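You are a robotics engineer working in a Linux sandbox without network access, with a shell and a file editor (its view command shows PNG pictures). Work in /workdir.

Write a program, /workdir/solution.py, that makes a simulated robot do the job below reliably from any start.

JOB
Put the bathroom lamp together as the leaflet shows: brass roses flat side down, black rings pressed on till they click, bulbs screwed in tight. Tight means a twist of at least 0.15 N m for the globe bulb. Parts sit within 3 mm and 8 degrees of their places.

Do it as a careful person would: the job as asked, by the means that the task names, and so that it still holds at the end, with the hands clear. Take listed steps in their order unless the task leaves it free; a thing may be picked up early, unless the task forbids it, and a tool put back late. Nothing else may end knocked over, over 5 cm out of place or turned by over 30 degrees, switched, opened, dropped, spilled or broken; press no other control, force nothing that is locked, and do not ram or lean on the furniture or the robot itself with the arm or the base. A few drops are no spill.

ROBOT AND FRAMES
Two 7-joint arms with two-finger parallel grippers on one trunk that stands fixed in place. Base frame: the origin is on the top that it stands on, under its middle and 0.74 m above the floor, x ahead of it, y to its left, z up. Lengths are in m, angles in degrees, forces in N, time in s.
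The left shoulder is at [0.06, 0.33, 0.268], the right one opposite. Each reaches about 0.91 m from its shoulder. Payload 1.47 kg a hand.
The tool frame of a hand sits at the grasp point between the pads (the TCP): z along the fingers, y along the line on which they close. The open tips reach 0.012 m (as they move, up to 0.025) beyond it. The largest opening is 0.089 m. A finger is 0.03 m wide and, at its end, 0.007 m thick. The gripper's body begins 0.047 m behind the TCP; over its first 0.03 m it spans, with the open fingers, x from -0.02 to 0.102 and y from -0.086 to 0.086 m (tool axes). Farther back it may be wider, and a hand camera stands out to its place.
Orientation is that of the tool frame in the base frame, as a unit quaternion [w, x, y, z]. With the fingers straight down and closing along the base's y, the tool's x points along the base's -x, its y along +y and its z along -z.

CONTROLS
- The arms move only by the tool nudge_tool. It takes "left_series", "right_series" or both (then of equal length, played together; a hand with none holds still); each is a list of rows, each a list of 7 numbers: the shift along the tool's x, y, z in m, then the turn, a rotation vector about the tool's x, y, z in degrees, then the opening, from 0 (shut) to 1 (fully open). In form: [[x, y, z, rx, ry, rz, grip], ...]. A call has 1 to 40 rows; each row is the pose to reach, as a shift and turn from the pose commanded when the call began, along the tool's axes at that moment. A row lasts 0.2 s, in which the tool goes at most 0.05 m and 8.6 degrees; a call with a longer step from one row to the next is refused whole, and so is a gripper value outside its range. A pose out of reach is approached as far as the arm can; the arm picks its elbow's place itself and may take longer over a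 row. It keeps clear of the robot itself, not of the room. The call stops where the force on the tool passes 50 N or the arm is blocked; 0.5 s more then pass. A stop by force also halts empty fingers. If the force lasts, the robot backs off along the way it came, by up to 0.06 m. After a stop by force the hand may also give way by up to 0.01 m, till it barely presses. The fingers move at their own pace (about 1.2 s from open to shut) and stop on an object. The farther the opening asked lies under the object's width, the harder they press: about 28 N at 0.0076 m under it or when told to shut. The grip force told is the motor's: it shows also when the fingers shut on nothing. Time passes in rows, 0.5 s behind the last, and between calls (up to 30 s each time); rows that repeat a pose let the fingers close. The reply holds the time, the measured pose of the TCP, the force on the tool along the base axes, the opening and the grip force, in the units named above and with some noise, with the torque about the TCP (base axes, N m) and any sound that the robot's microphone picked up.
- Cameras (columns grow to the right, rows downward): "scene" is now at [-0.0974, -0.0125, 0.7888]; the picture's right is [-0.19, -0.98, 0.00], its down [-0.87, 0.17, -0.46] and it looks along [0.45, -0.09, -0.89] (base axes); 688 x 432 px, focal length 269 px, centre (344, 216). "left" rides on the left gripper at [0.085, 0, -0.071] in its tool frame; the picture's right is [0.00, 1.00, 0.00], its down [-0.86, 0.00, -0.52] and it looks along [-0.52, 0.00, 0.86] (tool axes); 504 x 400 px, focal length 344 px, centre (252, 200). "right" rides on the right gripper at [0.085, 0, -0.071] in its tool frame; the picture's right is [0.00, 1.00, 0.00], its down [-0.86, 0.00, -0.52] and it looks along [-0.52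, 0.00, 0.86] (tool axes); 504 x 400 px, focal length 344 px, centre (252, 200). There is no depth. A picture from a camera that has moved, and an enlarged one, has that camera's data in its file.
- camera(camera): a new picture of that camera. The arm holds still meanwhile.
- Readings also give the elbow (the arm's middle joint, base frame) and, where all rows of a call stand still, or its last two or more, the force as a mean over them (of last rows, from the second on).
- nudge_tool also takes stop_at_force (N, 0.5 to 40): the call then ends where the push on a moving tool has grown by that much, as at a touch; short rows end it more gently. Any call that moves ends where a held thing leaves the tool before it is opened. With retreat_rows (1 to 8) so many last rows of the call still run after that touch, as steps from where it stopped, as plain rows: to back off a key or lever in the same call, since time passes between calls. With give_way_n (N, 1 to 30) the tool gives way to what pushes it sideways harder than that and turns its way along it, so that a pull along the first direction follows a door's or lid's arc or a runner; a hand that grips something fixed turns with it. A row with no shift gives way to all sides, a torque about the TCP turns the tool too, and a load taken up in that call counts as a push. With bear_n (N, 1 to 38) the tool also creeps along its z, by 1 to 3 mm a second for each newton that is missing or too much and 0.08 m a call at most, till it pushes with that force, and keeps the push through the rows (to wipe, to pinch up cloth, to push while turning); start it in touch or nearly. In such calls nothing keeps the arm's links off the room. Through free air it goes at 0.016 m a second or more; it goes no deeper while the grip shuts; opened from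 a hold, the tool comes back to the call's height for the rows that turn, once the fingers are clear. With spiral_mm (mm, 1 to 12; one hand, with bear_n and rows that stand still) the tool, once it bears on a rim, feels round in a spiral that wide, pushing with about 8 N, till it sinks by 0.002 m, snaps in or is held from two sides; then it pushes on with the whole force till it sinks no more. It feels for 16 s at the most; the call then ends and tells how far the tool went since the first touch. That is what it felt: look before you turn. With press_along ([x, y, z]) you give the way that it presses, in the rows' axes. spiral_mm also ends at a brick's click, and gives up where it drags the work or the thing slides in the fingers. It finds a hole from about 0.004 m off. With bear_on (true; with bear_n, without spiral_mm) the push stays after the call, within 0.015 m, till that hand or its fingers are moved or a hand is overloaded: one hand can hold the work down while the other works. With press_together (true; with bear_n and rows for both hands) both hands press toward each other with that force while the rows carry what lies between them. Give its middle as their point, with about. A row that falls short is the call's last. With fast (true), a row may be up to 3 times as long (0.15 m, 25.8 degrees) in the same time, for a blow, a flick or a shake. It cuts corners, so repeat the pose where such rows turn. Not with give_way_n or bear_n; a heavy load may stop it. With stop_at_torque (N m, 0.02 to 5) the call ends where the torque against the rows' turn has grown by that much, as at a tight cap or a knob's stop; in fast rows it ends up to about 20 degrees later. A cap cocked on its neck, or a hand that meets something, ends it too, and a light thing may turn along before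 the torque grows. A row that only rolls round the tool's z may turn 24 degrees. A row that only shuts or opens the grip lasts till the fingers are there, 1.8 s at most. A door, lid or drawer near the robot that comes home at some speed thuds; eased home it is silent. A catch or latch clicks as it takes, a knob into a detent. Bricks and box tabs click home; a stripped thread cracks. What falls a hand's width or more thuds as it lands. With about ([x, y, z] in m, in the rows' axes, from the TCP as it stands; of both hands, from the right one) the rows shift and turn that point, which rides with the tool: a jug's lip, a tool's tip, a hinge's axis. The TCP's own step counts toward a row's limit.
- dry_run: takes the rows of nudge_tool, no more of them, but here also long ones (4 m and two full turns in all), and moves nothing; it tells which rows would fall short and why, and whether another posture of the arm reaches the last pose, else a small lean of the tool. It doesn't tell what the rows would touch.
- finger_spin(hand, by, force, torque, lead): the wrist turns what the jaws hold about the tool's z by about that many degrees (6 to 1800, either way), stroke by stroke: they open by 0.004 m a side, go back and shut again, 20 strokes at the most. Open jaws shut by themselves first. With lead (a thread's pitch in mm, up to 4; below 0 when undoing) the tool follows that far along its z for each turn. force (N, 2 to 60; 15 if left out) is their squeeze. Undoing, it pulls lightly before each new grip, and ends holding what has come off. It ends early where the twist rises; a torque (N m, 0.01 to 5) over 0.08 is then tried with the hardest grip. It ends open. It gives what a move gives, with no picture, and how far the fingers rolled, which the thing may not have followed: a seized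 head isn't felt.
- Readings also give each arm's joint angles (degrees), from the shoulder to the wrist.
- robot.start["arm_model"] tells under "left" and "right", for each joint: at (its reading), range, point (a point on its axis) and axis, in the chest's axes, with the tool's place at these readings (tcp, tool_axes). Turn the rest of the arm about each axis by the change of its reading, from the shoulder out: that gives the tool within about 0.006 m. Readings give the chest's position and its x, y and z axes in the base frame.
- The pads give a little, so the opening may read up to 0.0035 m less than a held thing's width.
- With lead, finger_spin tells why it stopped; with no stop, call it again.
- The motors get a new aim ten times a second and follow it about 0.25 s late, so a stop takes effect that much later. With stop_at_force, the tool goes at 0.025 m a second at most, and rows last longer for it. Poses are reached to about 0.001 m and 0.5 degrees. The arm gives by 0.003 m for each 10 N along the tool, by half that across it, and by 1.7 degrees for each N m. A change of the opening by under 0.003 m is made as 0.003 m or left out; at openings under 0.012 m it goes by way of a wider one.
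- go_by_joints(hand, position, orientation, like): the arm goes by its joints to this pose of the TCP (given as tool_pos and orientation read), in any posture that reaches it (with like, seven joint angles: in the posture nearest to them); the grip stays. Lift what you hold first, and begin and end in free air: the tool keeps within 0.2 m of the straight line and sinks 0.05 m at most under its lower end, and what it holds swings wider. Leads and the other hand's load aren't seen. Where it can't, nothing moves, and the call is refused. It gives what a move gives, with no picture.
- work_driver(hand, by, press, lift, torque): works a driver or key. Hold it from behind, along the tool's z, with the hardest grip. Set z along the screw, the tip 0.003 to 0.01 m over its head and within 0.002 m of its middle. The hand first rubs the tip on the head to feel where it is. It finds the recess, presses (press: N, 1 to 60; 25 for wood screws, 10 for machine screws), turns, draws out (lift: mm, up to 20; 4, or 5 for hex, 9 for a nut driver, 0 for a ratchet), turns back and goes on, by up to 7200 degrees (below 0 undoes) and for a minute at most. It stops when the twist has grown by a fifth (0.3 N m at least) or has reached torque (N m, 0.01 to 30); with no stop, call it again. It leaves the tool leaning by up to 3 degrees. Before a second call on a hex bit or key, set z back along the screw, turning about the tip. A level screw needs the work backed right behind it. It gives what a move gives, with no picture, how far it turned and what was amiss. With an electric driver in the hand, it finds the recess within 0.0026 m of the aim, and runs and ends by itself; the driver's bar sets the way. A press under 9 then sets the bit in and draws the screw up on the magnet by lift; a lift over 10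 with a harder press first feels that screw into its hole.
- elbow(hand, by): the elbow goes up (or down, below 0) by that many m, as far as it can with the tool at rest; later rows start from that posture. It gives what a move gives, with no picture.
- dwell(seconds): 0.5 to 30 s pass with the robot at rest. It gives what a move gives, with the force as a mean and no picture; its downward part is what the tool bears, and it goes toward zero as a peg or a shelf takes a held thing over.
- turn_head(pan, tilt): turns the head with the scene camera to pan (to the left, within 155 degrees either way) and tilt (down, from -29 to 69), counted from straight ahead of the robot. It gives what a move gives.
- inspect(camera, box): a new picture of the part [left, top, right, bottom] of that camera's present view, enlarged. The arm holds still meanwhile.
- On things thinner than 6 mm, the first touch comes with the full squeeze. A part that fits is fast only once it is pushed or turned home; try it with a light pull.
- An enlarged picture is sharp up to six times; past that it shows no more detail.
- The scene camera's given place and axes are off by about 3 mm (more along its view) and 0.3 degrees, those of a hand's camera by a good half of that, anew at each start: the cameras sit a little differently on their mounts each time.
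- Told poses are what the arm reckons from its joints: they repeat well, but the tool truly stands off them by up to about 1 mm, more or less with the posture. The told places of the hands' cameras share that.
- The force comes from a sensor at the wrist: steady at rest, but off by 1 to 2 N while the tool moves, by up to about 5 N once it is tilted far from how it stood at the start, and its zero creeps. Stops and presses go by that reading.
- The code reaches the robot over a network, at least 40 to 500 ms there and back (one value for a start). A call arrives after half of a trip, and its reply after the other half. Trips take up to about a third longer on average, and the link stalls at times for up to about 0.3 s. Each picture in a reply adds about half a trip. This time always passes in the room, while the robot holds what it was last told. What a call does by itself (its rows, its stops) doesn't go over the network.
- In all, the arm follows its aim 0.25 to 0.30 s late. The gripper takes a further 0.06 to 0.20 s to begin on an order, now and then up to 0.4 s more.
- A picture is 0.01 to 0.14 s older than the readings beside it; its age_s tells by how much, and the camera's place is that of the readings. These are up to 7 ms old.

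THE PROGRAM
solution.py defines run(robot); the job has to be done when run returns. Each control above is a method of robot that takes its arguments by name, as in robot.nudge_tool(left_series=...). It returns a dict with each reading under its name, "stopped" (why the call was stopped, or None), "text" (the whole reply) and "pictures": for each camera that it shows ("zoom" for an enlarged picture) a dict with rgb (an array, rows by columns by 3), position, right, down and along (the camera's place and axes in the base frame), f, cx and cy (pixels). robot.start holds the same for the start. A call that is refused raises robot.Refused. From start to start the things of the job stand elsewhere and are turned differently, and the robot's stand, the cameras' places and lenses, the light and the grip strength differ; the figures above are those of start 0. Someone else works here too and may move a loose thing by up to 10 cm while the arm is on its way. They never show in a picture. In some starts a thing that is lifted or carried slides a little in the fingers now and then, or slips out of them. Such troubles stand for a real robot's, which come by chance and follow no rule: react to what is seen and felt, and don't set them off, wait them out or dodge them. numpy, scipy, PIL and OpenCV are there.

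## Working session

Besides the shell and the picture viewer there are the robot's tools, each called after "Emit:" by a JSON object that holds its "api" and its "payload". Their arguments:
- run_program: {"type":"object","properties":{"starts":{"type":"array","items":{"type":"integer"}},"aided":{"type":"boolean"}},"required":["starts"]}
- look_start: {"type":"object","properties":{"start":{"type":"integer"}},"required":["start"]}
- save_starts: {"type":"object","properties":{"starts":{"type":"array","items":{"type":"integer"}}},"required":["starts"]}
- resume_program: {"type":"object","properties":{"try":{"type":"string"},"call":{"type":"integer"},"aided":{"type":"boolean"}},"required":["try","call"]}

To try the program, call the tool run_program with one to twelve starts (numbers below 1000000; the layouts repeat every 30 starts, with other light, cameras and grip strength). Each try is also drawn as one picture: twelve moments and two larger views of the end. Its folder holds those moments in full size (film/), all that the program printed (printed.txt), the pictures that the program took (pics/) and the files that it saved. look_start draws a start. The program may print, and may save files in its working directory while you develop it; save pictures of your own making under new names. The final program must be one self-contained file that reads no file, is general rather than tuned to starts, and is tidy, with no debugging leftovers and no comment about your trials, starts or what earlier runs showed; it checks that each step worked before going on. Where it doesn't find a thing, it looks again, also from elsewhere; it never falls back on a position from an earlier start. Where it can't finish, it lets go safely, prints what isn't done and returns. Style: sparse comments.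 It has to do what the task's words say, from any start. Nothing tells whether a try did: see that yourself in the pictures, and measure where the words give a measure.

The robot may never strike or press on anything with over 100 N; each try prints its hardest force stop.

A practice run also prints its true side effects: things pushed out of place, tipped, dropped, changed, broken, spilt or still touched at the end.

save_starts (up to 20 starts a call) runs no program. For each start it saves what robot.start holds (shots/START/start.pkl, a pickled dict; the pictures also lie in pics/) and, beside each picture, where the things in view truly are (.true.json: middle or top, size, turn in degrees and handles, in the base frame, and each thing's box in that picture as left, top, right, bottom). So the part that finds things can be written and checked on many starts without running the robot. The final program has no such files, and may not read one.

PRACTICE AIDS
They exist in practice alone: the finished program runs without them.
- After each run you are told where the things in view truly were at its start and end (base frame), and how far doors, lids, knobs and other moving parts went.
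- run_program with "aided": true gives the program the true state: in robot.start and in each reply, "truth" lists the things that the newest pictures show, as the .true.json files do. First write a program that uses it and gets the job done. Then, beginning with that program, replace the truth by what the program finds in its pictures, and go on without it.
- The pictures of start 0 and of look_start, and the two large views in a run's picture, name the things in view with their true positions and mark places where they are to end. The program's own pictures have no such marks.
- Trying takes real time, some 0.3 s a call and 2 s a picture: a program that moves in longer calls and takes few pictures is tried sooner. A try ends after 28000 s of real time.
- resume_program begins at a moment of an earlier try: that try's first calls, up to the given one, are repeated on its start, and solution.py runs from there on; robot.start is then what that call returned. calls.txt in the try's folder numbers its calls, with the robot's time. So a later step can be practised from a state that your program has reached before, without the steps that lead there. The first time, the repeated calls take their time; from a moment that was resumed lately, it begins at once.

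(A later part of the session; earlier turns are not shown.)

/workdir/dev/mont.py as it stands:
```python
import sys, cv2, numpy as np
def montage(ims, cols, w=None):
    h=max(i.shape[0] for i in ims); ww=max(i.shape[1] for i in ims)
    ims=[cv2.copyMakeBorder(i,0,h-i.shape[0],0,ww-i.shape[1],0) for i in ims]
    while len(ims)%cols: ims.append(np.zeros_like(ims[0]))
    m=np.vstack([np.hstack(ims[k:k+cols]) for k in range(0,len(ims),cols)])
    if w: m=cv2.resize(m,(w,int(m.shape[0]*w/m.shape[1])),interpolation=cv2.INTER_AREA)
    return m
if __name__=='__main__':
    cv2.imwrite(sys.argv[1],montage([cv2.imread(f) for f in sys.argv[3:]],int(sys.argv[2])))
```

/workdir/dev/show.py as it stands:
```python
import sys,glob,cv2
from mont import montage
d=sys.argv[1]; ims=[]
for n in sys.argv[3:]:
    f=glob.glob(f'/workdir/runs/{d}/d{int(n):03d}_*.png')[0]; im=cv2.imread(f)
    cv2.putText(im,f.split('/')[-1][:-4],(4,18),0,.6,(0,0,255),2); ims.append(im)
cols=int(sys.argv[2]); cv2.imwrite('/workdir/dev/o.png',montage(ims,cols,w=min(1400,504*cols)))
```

```bash
cd /workdir/dev; sed -n '/^SLEEVE.*t 240.1/,/^RING/p' ../runs/028_start14/out.txt | grep "scan\|\[d.*down" | sed -E 's/ \| ring.*//' | cut -c1-170; python3 show.py 028_start15 4 23 30 35 39; cp o.png o1.png; n=$(sed -n '/^SLEEVE.*t 240.1/,/^RING/p' ../runs/028_start14/out.txt | grep -o "d[0-9]* look_down" | cut -c2-4 | tr '\n' ' '); python3 show.py 028_start14 4 $n; python3 -c "
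import cv2;from mont import montage
cv2.imwrite('o.png',montage([cv2.imread('o1.png'),cv2.imread('o.png')],1))"
```

```text
  [d028 look_down_on]
scan rose  | sleeve 0.86@0.378,0.032/90 0.59@0.452,0.131/90
  [d029 look_down_on]
scan rose  | sleeve 0.89@0.377,0.030/90 0.72@0.451,0.129/90 0.48@0.321,0.122/90
  [d032 look_down_on]
scan rose  | sleeve 0.83@0.378,0.031/90 0.72@0.451,0.129/90 0.48@0.321,0.122/90
```

View /workdir/dev/o.png

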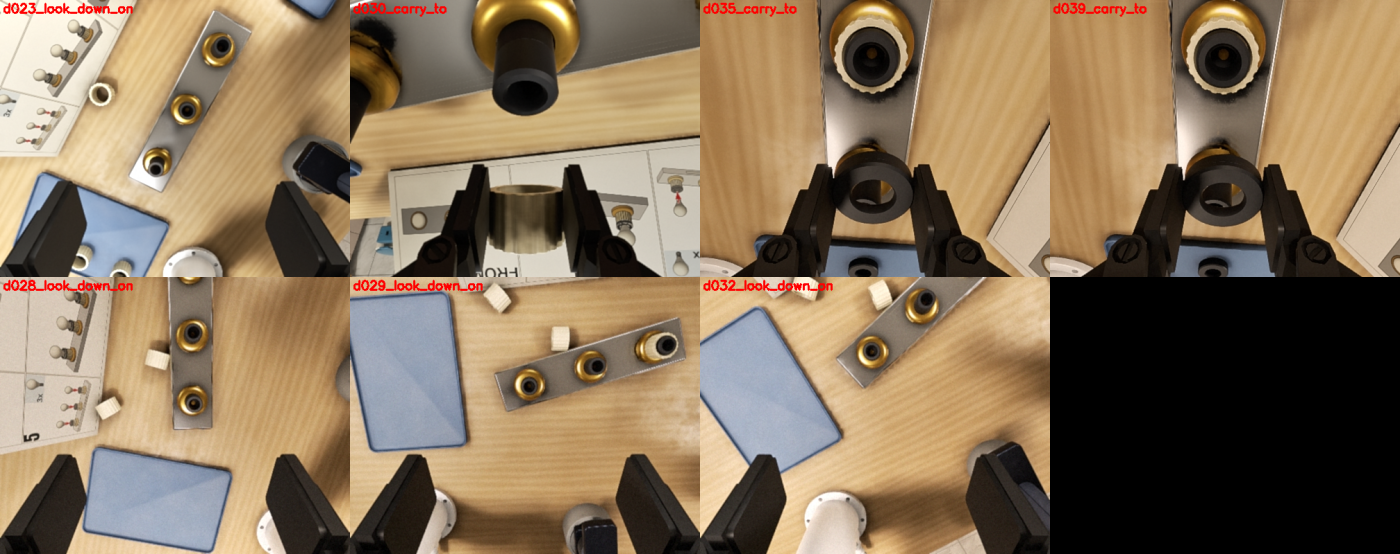

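```bash
cd /workdir/dev; ls; cat build.sh; wc -l p_*.py
```

```text
V.py
a.png
b.png
build.sh
chk.sh
data.py
e1.py
e10.py
e2.py
e3.py
e4.py
e5.py
e6.py
e7.py
e8.py
e9.py
ed.py
exp_1.py
exp_2.py
exp_3.py
exp_a.py
geo.py
harness.py
layouts.py
lib0.py
m0.png
m12.png
m18.png
m24.png
m30.png
m6.png
mont.py
o.png
o1.png
o1.txt
o2.txt
old
p_arm.py
p_dev.py
p_eyes.py
p_eyes_truth.py
p_head.py
p_job.py
p_kinds.py
p_room.py
p_view.py
rec.pkl
rec.sh
show.py
survey.py
survey.txt
t1.py
t10.py
t11.py
t12.py
t13.py
t14.py
t15.py
t16.py
t2.py
t3.py
t4.py
t5.py
t6.py
t7.py
t8.py
t9.py
cd /workdir/dev
if [ "$1" = final ]; then cat p_head.py p_kinds.py p_view.py p_arm.py p_room.py p_eyes.py p_job.py | grep -v '#dev$' > ../solution.py
else cat p_head.py p_kinds.py p_view.py p_arm.py p_room.py p_eyes.py p_dev.py p_job.py $1 > ../solution.py; fi
python3 -m pyflakes ../solution.py 2>/dev/null || python3 -c "import ast;ast.parse(open('/workdir/solution.py').read())"
  208 p_arm.py
   31 p_dev.py
  211 p_eyes.py
   58 p_eyes_truth.py
  140 p_head.py
  562 p_job.py
   54 p_kinds.py
  146 p_room.py
  125 p_view.py
 1535 total
```

```bash
cd /workdir/dev; cat p_head.py p_kinds.py p_view.py
```

```text
"""Assembles the bathroom lamp in the leaflet's order: roses, sleeves, locking rings, bulbs.

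Everything is located with the hand cameras, by fitting the outlines of the round parts.
"""
from dataclasses import dataclass, field, replace
from functools import cached_property, lru_cache
from itertools import islice

import cv2
import numpy as np
from scipy.optimize import minimize
from scipy.spatial.transform import Rotation

UP = np.array([0.0, 0.0, 1.0])
LEVEL = np.eye(3)[:2]
FULL_OPENING = 0.0888
SHOULDER = np.array([0.06, 0.33, 0.268])
CAMERA_MOUNT = np.array([0.085, 0.0, -0.071])
TRAY_FLOOR, TRAY_RIM, CUP_TOP, BAR_TOP, SOCKET_TOP = 0.005, 0.011, 0.021, 0.024, 0.070
TRAY_HALF, BAR_HALF, SOCKET_PITCH = np.array([0.14, 0.095]), np.array([0.165, 0.038]), 0.110
THREAD_PITCH = 2.8
LEAFLET_HALF, LEAFLET_HEIGHT, LEAFLET_DEPTH = 0.21, 0.265, 0.135


class Trouble(Exception):
    pass


class Missing(Trouble):
    pass


def unit(vector):
    return vector / (np.linalg.norm(vector, axis=-1, keepdims=True) + 1e-12)


def turn_about(axis, degrees):
    return Rotation.from_euler(axis, degrees, degrees=True).as_matrix()


def direction(tilt, heading):
    return turn_about("z", heading) @ turn_about("y", tilt) @ UP


def tilt_of(axis):
    return np.degrees(np.arccos(np.clip(axis[2], -1, 1)))


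def heading_of(vector):
    return np.degrees(np.arctan2(vector[1], vector[0]))


def apart(a, b):
    return np.linalg.norm(a[..., :2] - b[..., :2], axis=-1)


def grid(*axes):
    return np.stack(np.meshgrid(*axes, indexing="ij"), -1).reshape(-1, len(axes))


def patch(reach, step):
    return grid(*[np.arange(-reach, reach + 1e-6, step)] * 2, [0.0])


class Solid:
    """A body of revolution, given by its section: (radius, height) in mm, counter-clockwise."""

    def __init__(self, section, creases):
        self.section = np.array(section) / 1000
        self.creases = np.array([point in creases for point in section])
        self.radius, self.height = self.section.max(0)
        self.raster = np.zeros((400, 140), np.uint8)
        cv2.fillPoly(self.raster, [np.round(self.section * 4000).astype(np.int32) + 4], 1)
        self.raster = cv2.erode(self.raster, np.ones((3, 3)))
        inner = grid(*[np.arange(-0.0255, 0.026, 0.003)] * 2, np.arange(0.002, self.height, self.height / 7))
        self.body = inner[self.contains(inner)]

    def standing_height(self, axis):
        """How high the foot is when the solid rests on a floor with its axis this way."""
        return np.max(self.section @ [np.hypot(*axis[:2]), -axis[2]])

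    def placed(self, foot, axis):
        """Points all through the solid."""
        return foot + self.body @ (turn_about("z", heading_of(axis)) @ turn_about("y", tilt_of(axis))).T

    def contains(self, points):
        r, z = np.hypot(points[..., 0], points[..., 1]), points[..., 2]
        return self.raster[np.clip(z * 4000 + 4.5, 0, 399).astype(int), np.clip(r * 4000 + 4.5, 0, 139).astype(int)] > 0

    def edges(self, foot, axis, eye, screens=()):
        """Points and tangents of the edges seen from the eye. Screens are (solid, height) on the same axis."""
        height = (eye - foot) @ axis
        out = eye - foot - height * axis
        distance = np.linalg.norm(out) + 1e-9
        frame = np.array([out / distance, np.cross(axis, out / distance), axis])
        r, z = self.section.T
        run = np.roll(self.section, -1, 0) - self.section
        nr, nz = run[:, 1], -run[:, 0]

        angles = (np.arange(48) + 0.5) * np.pi / 24
        faces = nr * (distance * np.cos(angles)[:, None] - r) + nz * (height - z) > 0
        before = np.roll(faces, 1, 1)
        convex = np.roll(run[:, 0], 1) * run[:, 1] > np.roll(run[:, 1], 1) * run[:, 0]
        spaced = np.arange(48)[:, None] % np.ceil(0.014 / (r + 1e-6)) == 0
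        a, k = np.nonzero((((faces != before) & convex) | (faces & before & self.creases)) & spaced & (r > 0))
        cos, sin = np.cos(angles[a]), np.sin(angles[a])
        points, tangents = [np.c_[r[k] * cos, r[k] * sin, z[k]]], [np.c_[-sin, cos, 0 * cos]]

        for k in np.nonzero(nr > 0)[0]:
            cos = (nr[k] * r[k] + nz[k] * (z[k] - height)) / (nr[k] * distance)
            if abs(cos) < 1:
                length = np.linalg.norm(run[k]) * distance / np.hypot(distance, height)
                count = round(length / 0.0025)
                along = self.section[k] + (np.arange(count)[:, None] + 0.5) / max(count, 1) * run[k]
                for sin in np.sqrt(1 - cos ** 2) * np.array([1, -1]):
                    spread = np.array([[cos, sin, 0], [0, 0, 1]])
                    points.append(along @ spread)
                    tangents.append(np.tile(unit(run[k]) @ spread, (count, 1)))

        points, tangents = np.vstack(points), np.vstack(tangents)
        to_eye = unit([distance, 0, height] - points)
        rays = points + np.arange(0.001, 0.07, 0.002)[:, None, None] * to_eye
        hidden = np.any([solid.contains(rays - rise * UP).any(0) for solid, rise in ((self, 0), *screens)], 0)
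        seen = ~hidden & (np.abs((tangents * to_eye).sum(1)) < 0.92)
        return foot + points[seen] @ frame, tangents[seen] @ frame


class Panel:
    """A flat face with straight edges, given by its corners. Its axis is level and tells how it is turned."""

    def __init__(self, *corners):
        sides = [np.linspace(a, b, int(np.linalg.norm(np.subtract(a, b)) / 0.008))
                 for a, b in zip(corners, corners[1:] + corners[:1])]
        self.corners = np.array(corners)
        self.points = np.vstack([side[1:-1] for side in sides])
        self.tangents = np.vstack([unit(side[2:] - side[:-2]) for side in sides])

    def edges(self, foot, axis, *_):
        frame = np.array([axis, np.cross(UP, axis), UP])
        return foot + self.points @ frame, self.tangents @ frame


BAR = Panel(*[(*BAR_HALF * signs, BAR_TOP) for signs in ((-1, -1), (1, -1), (1, 1), (-1, 1))])
LEAFLET = Panel((0, -LEAFLET_HALF, 0), (0, LEAFLET_HALF, 0),
                (LEAFLET_DEPTH, LEAFLET_HALF, LEAFLET_HEIGHT), (LEAFLET_DEPTH, -LEAFLET_HALF, LEAFLET_HEIGHT))
SOCKET = Solid([(0, 0), (13.5, 0), (13.5, 44.5), (12, 46), (9.25, 46), (7.5, 43), (7.5, 20), (0, 20)],
               creases=[(9.25, 46)])
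GLOBE = [(22.6 * np.cos(a), 57.5 + 22.6 * np.sin(a)) for a in np.radians(np.linspace(-30, 90, 9))]


@dataclass(frozen=True, eq=False)
class Kind:
    name: str
    solid: Solid
    seat: float         # height of its foot on the lamp
    engaged: float      # height of its foot below which it is safely on the socket
    waist: float        # where it is gripped, above its foot
    depth: float        # how far the fingertips should reach past the waist
    squeeze: float
    tilts: tuple        # in which it can come to rest, the likeliest first
    red: tuple          # range of its red level
    blueness: tuple     # range of its blue over its red

    @property
    def radius(self):
        return self.solid.radius

    @property
    def height(self):
        return self.solid.height

    def rests(self, count):
        """Its axis in the likeliest ways to lie."""
        headings = range(0, 180 if self is SLEEVE else 360, 12)
        return [direction(tilt, heading) for tilt in self.tilts[:count] for heading in (headings if tilt % 180 else [0])]


ROSE = Kind("rose", Solid([(15.6, 0), (26.7, 0), (26.7, 7.3), (26.3, 9.1), (25.1, 10.9), (23.4, 12.2), (20.5, 13),
                           (14.25, 13), (14.3, 2.1)], creases=[(15.6, 0), (26.7, 0), (14.25, 13)]),
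            seat=0.024, engaged=0.045, waist=0.005, depth=0.0075, squeeze=0.009,
            tilts=(0, 180, 90), red=(80, 270), blueness=(0.0, 0.72))
SLEEVE = Kind("sleeve", Solid([(15.5, 0), (19.1, 0), (19.1, 26), (15.5, 26)],
                              creases=[(15.5, 0), (19.1, 0), (19.1, 26), (15.5, 26)]),
              seat=0.037, engaged=0.055, waist=0.013, depth=0.009, squeeze=0.0085,
              tilts=(0, 90), red=(90, 270), blueness=(0.55, 1.15))
RING = Kind("ring", Solid([(15.5, 0), (20, 0), (20, 9.5), (19.1, 10.3), (11.2, 10.3), (10.8, 5.5), (14.5, 4.5)],
                          creases=[(15.5, 0), (20, 0), (19.1, 10.3), (11.2, 10.3)]),
            seat=0.064, engaged=0.0675, waist=0.005, depth=0.0045, squeeze=0.008,
            tilts=(0, 180, 90), red=(0, 160), blueness=(0.65, 1.33))
BULB = Kind("bulb", Solid([(0, 0), (3.4, 0), (6.8, 1.7), (6.8, 19.2), (10.5, 29), (15, 38), *GLOBE],
                          creases=[(6.8, 19.2)]),
            seat=0.0505, engaged=0.063, waist=0.0575, depth=0.0156, squeeze=0.005,
            tilts=(0, 74.5, 90), red=(150, 270), blueness=(0.74, 1.28))
KINDS = (ROSE, SLEEVE, RING, BULB)


class View:
    """A hand camera's picture, prepared for matching outlines against its colour edges."""

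    def __init__(self, picture, shift, hidden):
        self.rgb = picture["rgb"]
        self.eye = np.array(picture["position"]) + shift
        self.axes = np.array([picture["right"], picture["down"], picture["along"]])
        self.focal, self.centre = picture["f"], np.array([picture["cx"], picture["cy"]]) - 0.5
        self.open = np.ones(self.rgb.shape[:2], np.uint8)
        for corners in hidden:
            cv2.fillConvexPoly(self.open, cv2.convexHull(np.round(self.project(corners)).astype(np.int32)), 0)
        self.open = cv2.erode(self.open, np.ones((7, 7)))
        self.open[[0, -1]] = self.open[:, [0, -1]] = 0

        levels, around = (cv2.GaussianBlur(self.rgb.astype(np.float32), (0, 0), sigma) for sigma in (0.9, 4.0))
        self.blueness = np.where(self.open, (levels[..., 2] + 8) / (levels[..., 0] + 8), np.float32(np.nan))
        gx, gy = (cv2.Sobel(levels, -1, dx, 1 - dx, scale=0.125) / (around + 25) for dx in (1, 0))
        xx, yy, xy = (gx * gx).sum(2), (gy * gy).sum(2), (gx * gy).sum(2)
        self.tensor = np.dstack([xx, 2 * xy, yy]) * self.open[..., None]
        self.field = np.dstack([xx - yy, 2 * xy]) * (self.open / (xx + yy + 0.03 ** 2))[..., None].astype(np.float32)

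    def project(self, points):
        local = (points - self.eye) @ self.axes.T
        return self.centre + self.focal * local[..., :2] / np.maximum(local[..., 2:], 0.01)

    def slid_to(self, point, height):
        """The point on the same line of sight at this height."""
        return self.eye + (point - self.eye) * (height - self.eye[2]) / (point[2] - self.eye[2])

    def sample(self, image, points):
        pixels = np.atleast_3d(self.project(points).T).T.astype(np.float32)
        return cv2.remap(image, pixels, None, cv2.INTER_LINEAR).reshape(*points.shape[:-1], -1)

    def normals(self, points, tangents):
        du, dv = unit(self.project(points + 1e-4 * tangents) - self.project(points)).T
        return -dv, du

    def match(self, points, tangents, shifts=np.zeros((1, 3))):
        """For each shift, how well these edges agree in direction with the picture's (1 at best)."""
        if len(points) < 8:
            return np.zeros(len(shifts))
        nx, ny = self.normals(points, tangents)
        moved = points + shifts[:, None]
        agreement = (self.sample(self.field, moved) * np.c_[nx * nx - ny * ny, 2 * nx * ny]).sum((1, 2))
        return agreement / np.maximum(self.sample(self.open, moved).sum((1, 2)), 0.8 * len(points))

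    def match_panel(self, panel, foot, axis, shifts):
        """As match, plus how much of the rim parts something paler inside from the wood outside."""
        points, tangents = panel.edges(foot, axis)
        inward = points.mean(0) - points
        inward = 0.007 * unit(inward - tangents * (inward * tangents).sum(1, keepdims=True))
        inside, outside = (self.sample(self.blueness, points + side + shifts[:, None]) for side in (inward, -inward))
        contrast = np.nan_to_num(np.clip((inside - outside) / 0.1, -1, 1)).mean((1, 2))
        return self.match(points, tangents, shifts) + contrast

    def has_colour(self, kind, foot, axis):
        points = kind.solid.placed(foot, axis)
        red, blueness = self.sample(self.rgb, points)[:, 0], self.sample(self.blueness, points)[:, 0]
        seen = np.isfinite(blueness) & (self.sample(self.open, points)[:, 0] > 0)
        fits = (kind.red[0] <= red) & (red <= kind.red[1]) & (kind.blueness[0] < blueness) & (blueness < kind.blueness[1])
        glare = (red > 235) & (kind is ROSE)
        return seen.mean() > 0.5 and (fits | glare)[seen].mean() > (0.75 if kind is BULB else 0.5)

    def score(self, solid, foot, axis, screens=()):
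        """As match, but for the worst-borne-out direction of edges, so that a straight edge can't pass for a part."""
        points, tangents = solid.edges(foot, axis, self.eye, screens)
        if len(points) < 8:
            return 0.0
        nx, ny = self.normals(points, tangents)
        doubled = np.c_[nx * nx - ny * ny, 2 * nx * ny]
        angles = np.arange(8) * np.pi / 4
        weights = 1 + np.c_[np.cos(angles), np.sin(angles)] @ doubled.T
        agreement = weights @ (self.sample(self.field, points) * doubled).sum(1)
        return np.min(agreement / np.maximum(weights @ self.sample(self.open, points)[:, 0], 0.7 * weights.sum(1)))

    def best_shift(self, solid, foot, axis, shifts, screens=()):
        scores = self.match(*solid.edges(foot, axis, self.eye, screens), shifts)
        return scores.max(), foot + shifts[scores.argmax()]

    def shows(self, point, margin=0):
        pixel = self.project(point)
        return np.all(pixel > -margin) and np.all(pixel < np.array(self.open.shape[::-1]) + margin)

    def shows_all(self, points):
        return self.sample(self.open, points).mean() > 0.95

    def sweep(self, solid, axis, height, least):
        """All places on the table where the solid, with its foot at this height, matches at least so well."""
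        found, shifts = [], patch(0.025, 0.0025)
        for tile in grid(np.arange(0.0, 0.7, 0.05), np.arange(-0.65, 0.66, 0.05), [height]):
            if self.shows(tile + 0.7 * solid.height * axis, 10):
                score, foot = self.best_shift(solid, tile, axis, shifts)
                if score > least:
                    found.append((score, foot))
        return found

    def refine(self, solid, foot, axis, slides, turns=(), pivot=0.0, screens=()):
        """Slides the solid along, and turns it about, the given directions to where its edges are sharpest."""
        slides, turns = np.reshape(slides, (-1, 3)), np.reshape(turns, (-1, 3))
        for size in (1.0, 0.4):
            points, tangents = solid.edges(foot, axis, self.eye, screens)
            if len(points) < 8:
                break
            nx, ny = self.normals(points, tangents)
            across, middle = np.c_[nx * nx, nx * ny, ny * ny], foot + pivot * axis

            def motion(x):
                turn = cv2.Rodrigues(0.03 * x[len(slides):] @ turns)[0]
                return turn, middle - turn @ middle + 0.001 * x[:len(slides)] @ slides

            def dullness(x):
                turn, shift = motion(x)
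                energy = (self.sample(self.tensor, points @ turn.T + shift) * across).sum(1)
                return -np.mean(np.abs(energy) ** 0.25)

            count = len(slides) + len(turns)
            simplex = np.vstack([np.zeros(count), size * np.eye(count)])
            best = minimize(dullness, simplex[0], method="Nelder-Mead",
                            options={"initial_simplex": simplex, "xatol": 0.02, "fatol": 1.0})
            turn, shift = motion(best.x)
            foot, axis = turn @ foot + shift, turn @ axis
        return foot, axis
```

```bash
cd /workdir/dev; cat p_arm.py p_room.py
```

```text
def tip_reach(width):
    """How far the fingertips reach past the TCP at this opening."""
    side = 0.0355 - (FULL_OPENING - width) / 2
    return np.sqrt(0.055 ** 2 - side ** 2) - 0.030


def box_points(*spans, step=0.015):
    return grid(*[np.linspace(a, b, 1 + int(np.ceil((b - a) / step))) for a, b in spans])


def finger_boxes(opening):
    """Boxes (x, y, z spans in the tool frame) that hold one finger and its knuckle."""
    tip, pad = tip_reach(opening), opening / 2
    return [((-0.016, 0.016), (pad, pad + 0.011), (tip - 0.045, tip - 0.015)),
            ((-0.016, 0.016), (pad, pad + 0.034), (tip - 0.07, tip - 0.045)),
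            ((-0.0155, 0.0155), (pad, pad + 0.008), (tip - 0.015, tip))]


@lru_cache
def hand_points(opening, shut_to=None):
    """Points that fill the fingers, on their way from one opening to the other, the body, camera and wrist."""
    shut_to = shut_to or opening
    half = [box_points(*box) for box in finger_boxes(opening)[:2]]
    half += [box_points((-0.0155, 0.0155), (shut_to / 2, opening / 2 + 0.008), [tip_reach(shut_to)] * 2, step=0.008),
             box_points((-0.02, 0.02), (0, 0.086), (-0.11, -0.052), step=0.022),
             box_points((0.02, 0.104), (0, 0.026), (-0.1, -0.044)),
             box_points((-0.045, 0.045), (0.02, 0.055), (-0.25, -0.08), step=0.025)]
    return np.vstack([*half, np.vstack(half) * [1, -1, 1]])


@dataclass(frozen=True, eq=False)
class Pose:
    """A TCP place with the fingers down, leaning about the closing axis (camera up) and canted sideways."""
    pos: np.ndarray
    yaw: float
    lean: float = 0.0
    cant: float = 0.0

    @property
    def angles(self):
        return np.array([self.yaw, self.lean, self.cant])

    @cached_property
    def rot(self):
        return Rotation.from_euler("ZYX", self.angles + [0, 180, 0], degrees=True).as_matrix()

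    def place(self, points):
        return self.pos + points @ self.rot.T

    def shifted(self, by):
        return replace(self, pos=self.pos + by)

    def about(self, point):
        """The pose that has this point of the tool where this one has the TCP."""
        return self.shifted(-self.rot @ point)

    def at_height(self, z):
        return self.shifted((z - self.pos[2]) * UP)

    def towards(self, other, part):
        return Pose(self.pos + part * (other.pos - self.pos), *(self.angles + part * (other.angles - self.angles)))

    def twist_from(self, rot):
        return np.degrees(Rotation.from_matrix(rot.T @ self.rot).magnitude())


class Arm:
    def __init__(self, robot, name):
        self.robot, self.name = robot, name
        self.side = 1 if name == "left" else -1
        self.shoulder = SHOULDER * [1, self.side, 1]
        self.mount_error = np.zeros(3)
        self.reply = robot.start
        self.opening = FULL_OPENING
        self.hold = None
        self.snapped = False
        self.sync_with_wrist()

    def read(self, what):
        return np.array(self.reply[f"{self.name}_{what}"], float)

    def measured(self):
        w, x, y, z = self.read("orientation")
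        return self.read("tool_pos"), Rotation.from_quat([x, y, z, w]).as_matrix()

    def resync(self, poses):
        """Goes on from where the tool really is, which is near one of these poses."""
        pos, self.rot = self.measured()
        self.pose = replace(min(poses, key=lambda pose: pose.twist_from(self.rot)), pos=pos)

    def sync_with_wrist(self):
        """Counts the yaw's whole turns from the last joint, so that no later move winds it past its stop."""
        pos, rot = self.measured()
        yaw = heading_of(rot[:, 1]) - 90
        rough = self.bearing(pos) + self.side * (self.read("joint angles")[6] + 180)
        self.resync([Pose(pos, yaw + 360 * round((rough - yaw) / 360))])

    def bearing(self, place):
        return heading_of(place - self.shoulder)

    def yaws(self, place):
        """The yaws that the last joint allows at this place."""
        return [self.bearing(place) + self.side * turn for turn in range(25, 340, 10)]

    def wrist_room(self, pose):
        """The wrist's distance from the shoulder; the elbow can't fold it under about 0.135 m."""
        along = pose.rot[:, 2]
        flange = pose.pos - 0.2467 * along - self.shoulder
        outward = flange * [1, 1, 0]
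        return np.linalg.norm(flange - 0.076 * unit(outward - along * (outward @ along)))

    def row(self, pose):
        shift = self.rot.T @ (pose.pos - self.pose.pos)
        turn = Rotation.from_matrix(self.rot.T @ pose.rot).as_rotvec(degrees=True)
        return [float(v) for v in (*shift, *turn, np.clip(self.opening / FULL_OPENING, 0, 1))]

    def steps(self, path, step, turn=7.5):
        poses, last = [], self.pose
        for goal in path:
            angle = np.abs(goal.angles - last.angles).sum()
            count = int(np.ceil(max(np.linalg.norm(goal.pos - last.pos) / step, angle / turn, 1)))
            poses += [last.towards(goal, k / count) for k in range(1, count + 1)]
            last = goal
        return poses

    def move(self, *path, step=0.04, rest=0, **options):
        """Follows the path; tells whether its end was reached without a stop."""
        twist = self.pose.twist_from(self.rot)
        poses = [self.pose] * int(0.8 < twist < 8) + self.steps(path, step) + [path[-1]] * rest
        while poses:
            count = 1
            while count < min(len(poses), 40) and np.abs(poses[count].angles - self.pose.angles).sum() < 150:
                count += 1
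            batch, poses = poses[:count], poses[count:]
            self.reply = self.robot.nudge_tool(**{f"{self.name}_series": [self.row(p) for p in batch]}, **options)
            self.snapped |= "snap" in self.reply["text"]
            if not self.arrived([self.pose, *batch]):
                if 'by as much as was asked' not in self.reply['text']: note('  !!', self.read('joint angles'), [l[:200] for l in self.reply['text'].split('\n') if not l.startswith(('left_','right_','chest','clock','left joints','right joints'))])  #dev
                return False
        return True

    def arrived(self, poses):
        self.pose, self.rot = poses[-1], poses[-1].rot
        pos, rot = self.measured()
        miss = np.linalg.norm(pos - self.pose.pos) - 0.0005 * np.linalg.norm(self.read("ft_force"))
        twist = self.pose.twist_from(rot)
        if self.reply["stopped"] or miss > 0.0025 or twist > 1.5:
            self.resync([a.towards(b, part) for a, b in zip(poses, poses[1:]) for part in np.linspace(0, 1, 11)])
        return not self.reply["stopped"] and miss < 0.006 and twist < 3

    def can_follow(self, *path):
        rows = [self.row(p) for p in self.steps(path, 0.1, 24.0)][:40]
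        return "every row is in reach" in self.robot.dry_run(**{f"{self.name}_series": rows})["text"]

    def grip(self, opening):
        self.opening = opening
        return self.move(self.pose)

    def grips(self, kind):
        return abs(self.read("width") - 2 * kind.radius) < 0.0034

    @property
    def loaded(self):
        return self.read("width") > self.opening + 0.0015

    def spin(self, **options):
        self.reply = self.robot.finger_spin(hand=self.name, **options)
        self.opening = float(self.read("width"))
        self.sync_with_wrist()
        return self.reply["stopped"] or ""

    def straighten(self):
        """Brings the elbow back over the arm; out to the side it runs the shoulder into its stop."""
        if abs(self.read("joint angles")[2]) > 15:
            self.reply = self.robot.elbow(hand=self.name, by=0.3)
            self.resync([self.pose])

    def swing_to(self, pose):
        """Goes there by the joints, in the plain elbow-up posture."""
        bearing = self.bearing(pose.pos)
        like = [-self.side * bearing, -35, 0, 130, 0, 80, self.side * (pose.yaw - bearing) - 180]
        x, y, z, w = Rotation.from_matrix(pose.rot).as_quat()
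        self.reply = self.robot.go_by_joints(hand=self.name, position=[float(v) for v in pose.pos],
                                             orientation=[float(v) for v in (w, x, y, z)],
                                             like=[float(v) for v in like])
        return self.arrived([self.pose, pose])

    def shoot(self):
        reply = self.robot.camera(camera=self.name)
        dev_save(self, reply)  #dev
        return Shot(self, reply["pictures"][self.name], *self.measured(), float(self.read("width")))


@dataclass
class Shot:
    """A hand camera's picture with the hand's state at that moment."""
    arm: Arm
    picture: dict
    pos: np.ndarray
    rot: np.ndarray
    width: float

    def view(self, hidden=(), past_fingers=True):
        fingers = [self.pos + (grid(*box) * [1, side, 1]) @ self.rot.T
                   for box in finger_boxes(self.width) for side in (1, -1) if past_fingers]
        return View(self.picture, self.rot @ self.arm.mount_error, [*fingers, *hidden])


@dataclass(eq=False)
class Block:
    """An upright prism over a rectangle with rounded corners; a hollow one is only its wall."""
    centre: np.ndarray
    top: float
    rounding: float = 0.0
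    half: tuple = (0.0, 0.0)
    heading: float = 0.0
    hollow: bool = False

    def beside(self, points):
        cos, sin = np.cos(np.radians(self.heading)), np.sin(np.radians(self.heading))
        x, y = points[..., 0] - self.centre[0], points[..., 1] - self.centre[1]
        x, y = np.abs(x * cos + y * sin) - self.half[0], np.abs(y * cos - x * sin) - self.half[1]
        out = np.hypot(np.maximum(x, 0), np.maximum(y, 0)) - self.rounding
        return np.maximum(out, -0.005 - np.maximum(x, y)) if self.hollow else out

    def distance(self, points):
        return np.hypot(np.maximum(self.beside(points), 0), np.maximum(points[:, 2] - self.top, 0)).min()


@dataclass(eq=False)
class Part:
    kind: Kind
    foot: np.ndarray
    axis: np.ndarray
    score: float = 0.0

    @property
    def waist(self):
        return self.foot + self.kind.waist * self.axis

    @property
    def lying(self):
        return abs(self.axis[2]) < 0.6

    @property
    def seated(self):
        slack = 0.004 if self.kind is BULB else 0.006
        return self.foot[2] < self.kind.seat + slack and tilt_of(self.axis) < 7

    @cached_property
    def block(self):
        radius, height, level = self.kind.radius, self.kind.height, np.hypot(*self.axis[:2])
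        return Block(self.foot + height / 2 * self.axis, self.foot[2] + self.kind.solid.standing_height(-self.axis),
                     radius * abs(self.axis[2]), (height / 2 * level, radius * level), heading_of(self.axis))

    def overlaps(self, other):
        middles = [(part.waist, part.block.centre) for part in (self, other)]
        return any(apart(a, b) < 0.022 for a in middles[0] for b in middles[1])


@dataclass(eq=False)
class Socket:
    place: np.ndarray
    fitted: list = field(default_factory=list)

    def at(self, height):
        return np.array([*self.place[:2], height])

    @property
    def stack(self):
        return [(SOCKET, BAR_TOP)] + [(kind.solid, kind.seat) for kind in self.fitted]

    @property
    def blocks(self):
        return [Block(self.place, height + solid.height, solid.radius) for solid, height in self.stack]

    def screens(self, solid, height):
        return [(other, level - height) for other, level in self.stack if other is not solid]

    @property
    def landmark(self):
        """What shows the socket's place best: the ring and the bulb hide the socket itself."""
        return self.stack[-1 if RING in self.fitted else 0]


@dataclass(eq=False)
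class Hold:
    """A part in the hand: its foot and axis in the tool frame, and the pose in which it was taken."""
    kind: Kind
    foot: np.ndarray
    axis: np.ndarray
    taken: Pose

    @property
    def waist(self):
        return self.foot + self.kind.waist * self.axis

    @property
    def slant(self):
        return tilt_of(-self.axis)

    @property
    def flipped(self):
        return self.slant > 130

    def pose(self, foot, yaw):
        """The tool's pose that stands the part upright at this place."""
        x, y, z = self.axis
        return Pose(foot, yaw, np.degrees(np.arcsin(x)), np.degrees(np.arctan2(-y, -z))).about(self.foot)

    def points(self):
        across = unit(np.cross(self.axis, [0, 1, 0]))
        rim = [np.cos(a) * across + np.sin(a) * np.cross(self.axis, across) for a in np.arange(10) * np.pi / 5]
        return self.foot + np.array([r * out + z * self.axis for r, z in self.kind.solid.section for out in rim])


class Room:
    """What is known to stand on the table."""

    def __init__(self):
        self.parts, self.sockets, self.trays, self.cups = [], [], [], []
        self.bar = self.leaflet = None

    def loose(self, kind):
        return [part for part in self.parts if part.kind is kind]

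    def wanting(self, kind):
        return [socket for socket in self.sockets if kind not in socket.fitted]

    def floor(self, place):
        blocks = [*self.trays, self.bar, *(Block(socket.place, SOCKET_TOP, 0.012) for socket in self.sockets)]
        return max((block.top for block in blocks if block.beside(place) <= 0), default=0.0)

    def lift_needed(self, points, blocks=()):
        """How far these points have to rise to clear the low things, and the given ones, under them."""
        points = points[points[:, 2] < points[:, 2].min() + 0.06]
        rims = [replace(tray, top=TRAY_RIM, hollow=True) for tray in self.trays]
        tops = [np.where(block.beside(points) < 0.002, block.top, 0.0)
                for block in (*self.trays, *rims, *self.cups, self.bar, *blocks)]
        return np.max(np.max(tops, 0) + 0.001 - points[:, 2])

    def gap(self, poses, points, ignore=None):
        """The least distance between these tool points and the parts, the sockets or the leaflet."""
        points = np.vstack([pose.place(points) for pose in poses])
        blocks = [part.block for part in self.parts if part is not ignore]
        blocks += [block for socket in self.sockets if socket is not ignore for block in socket.blocks]
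        foot, heading = self.leaflet
        behind, aside, z = ((points - foot) @ turn_about("z", heading)).T
        face = (z * LEAFLET_DEPTH - behind * LEAFLET_HEIGHT) / np.hypot(LEAFLET_DEPTH, LEAFLET_HEIGHT)
        leaflet = np.max([face, np.abs(aside) - LEAFLET_HALF, z - LEAFLET_HEIGHT, behind - 0.2], 0).min()
        low = points[z < max(z.min(), 0.16) + 0.001]
        return min(leaflet - 0.004, *(block.distance(low) for block in blocks))
```

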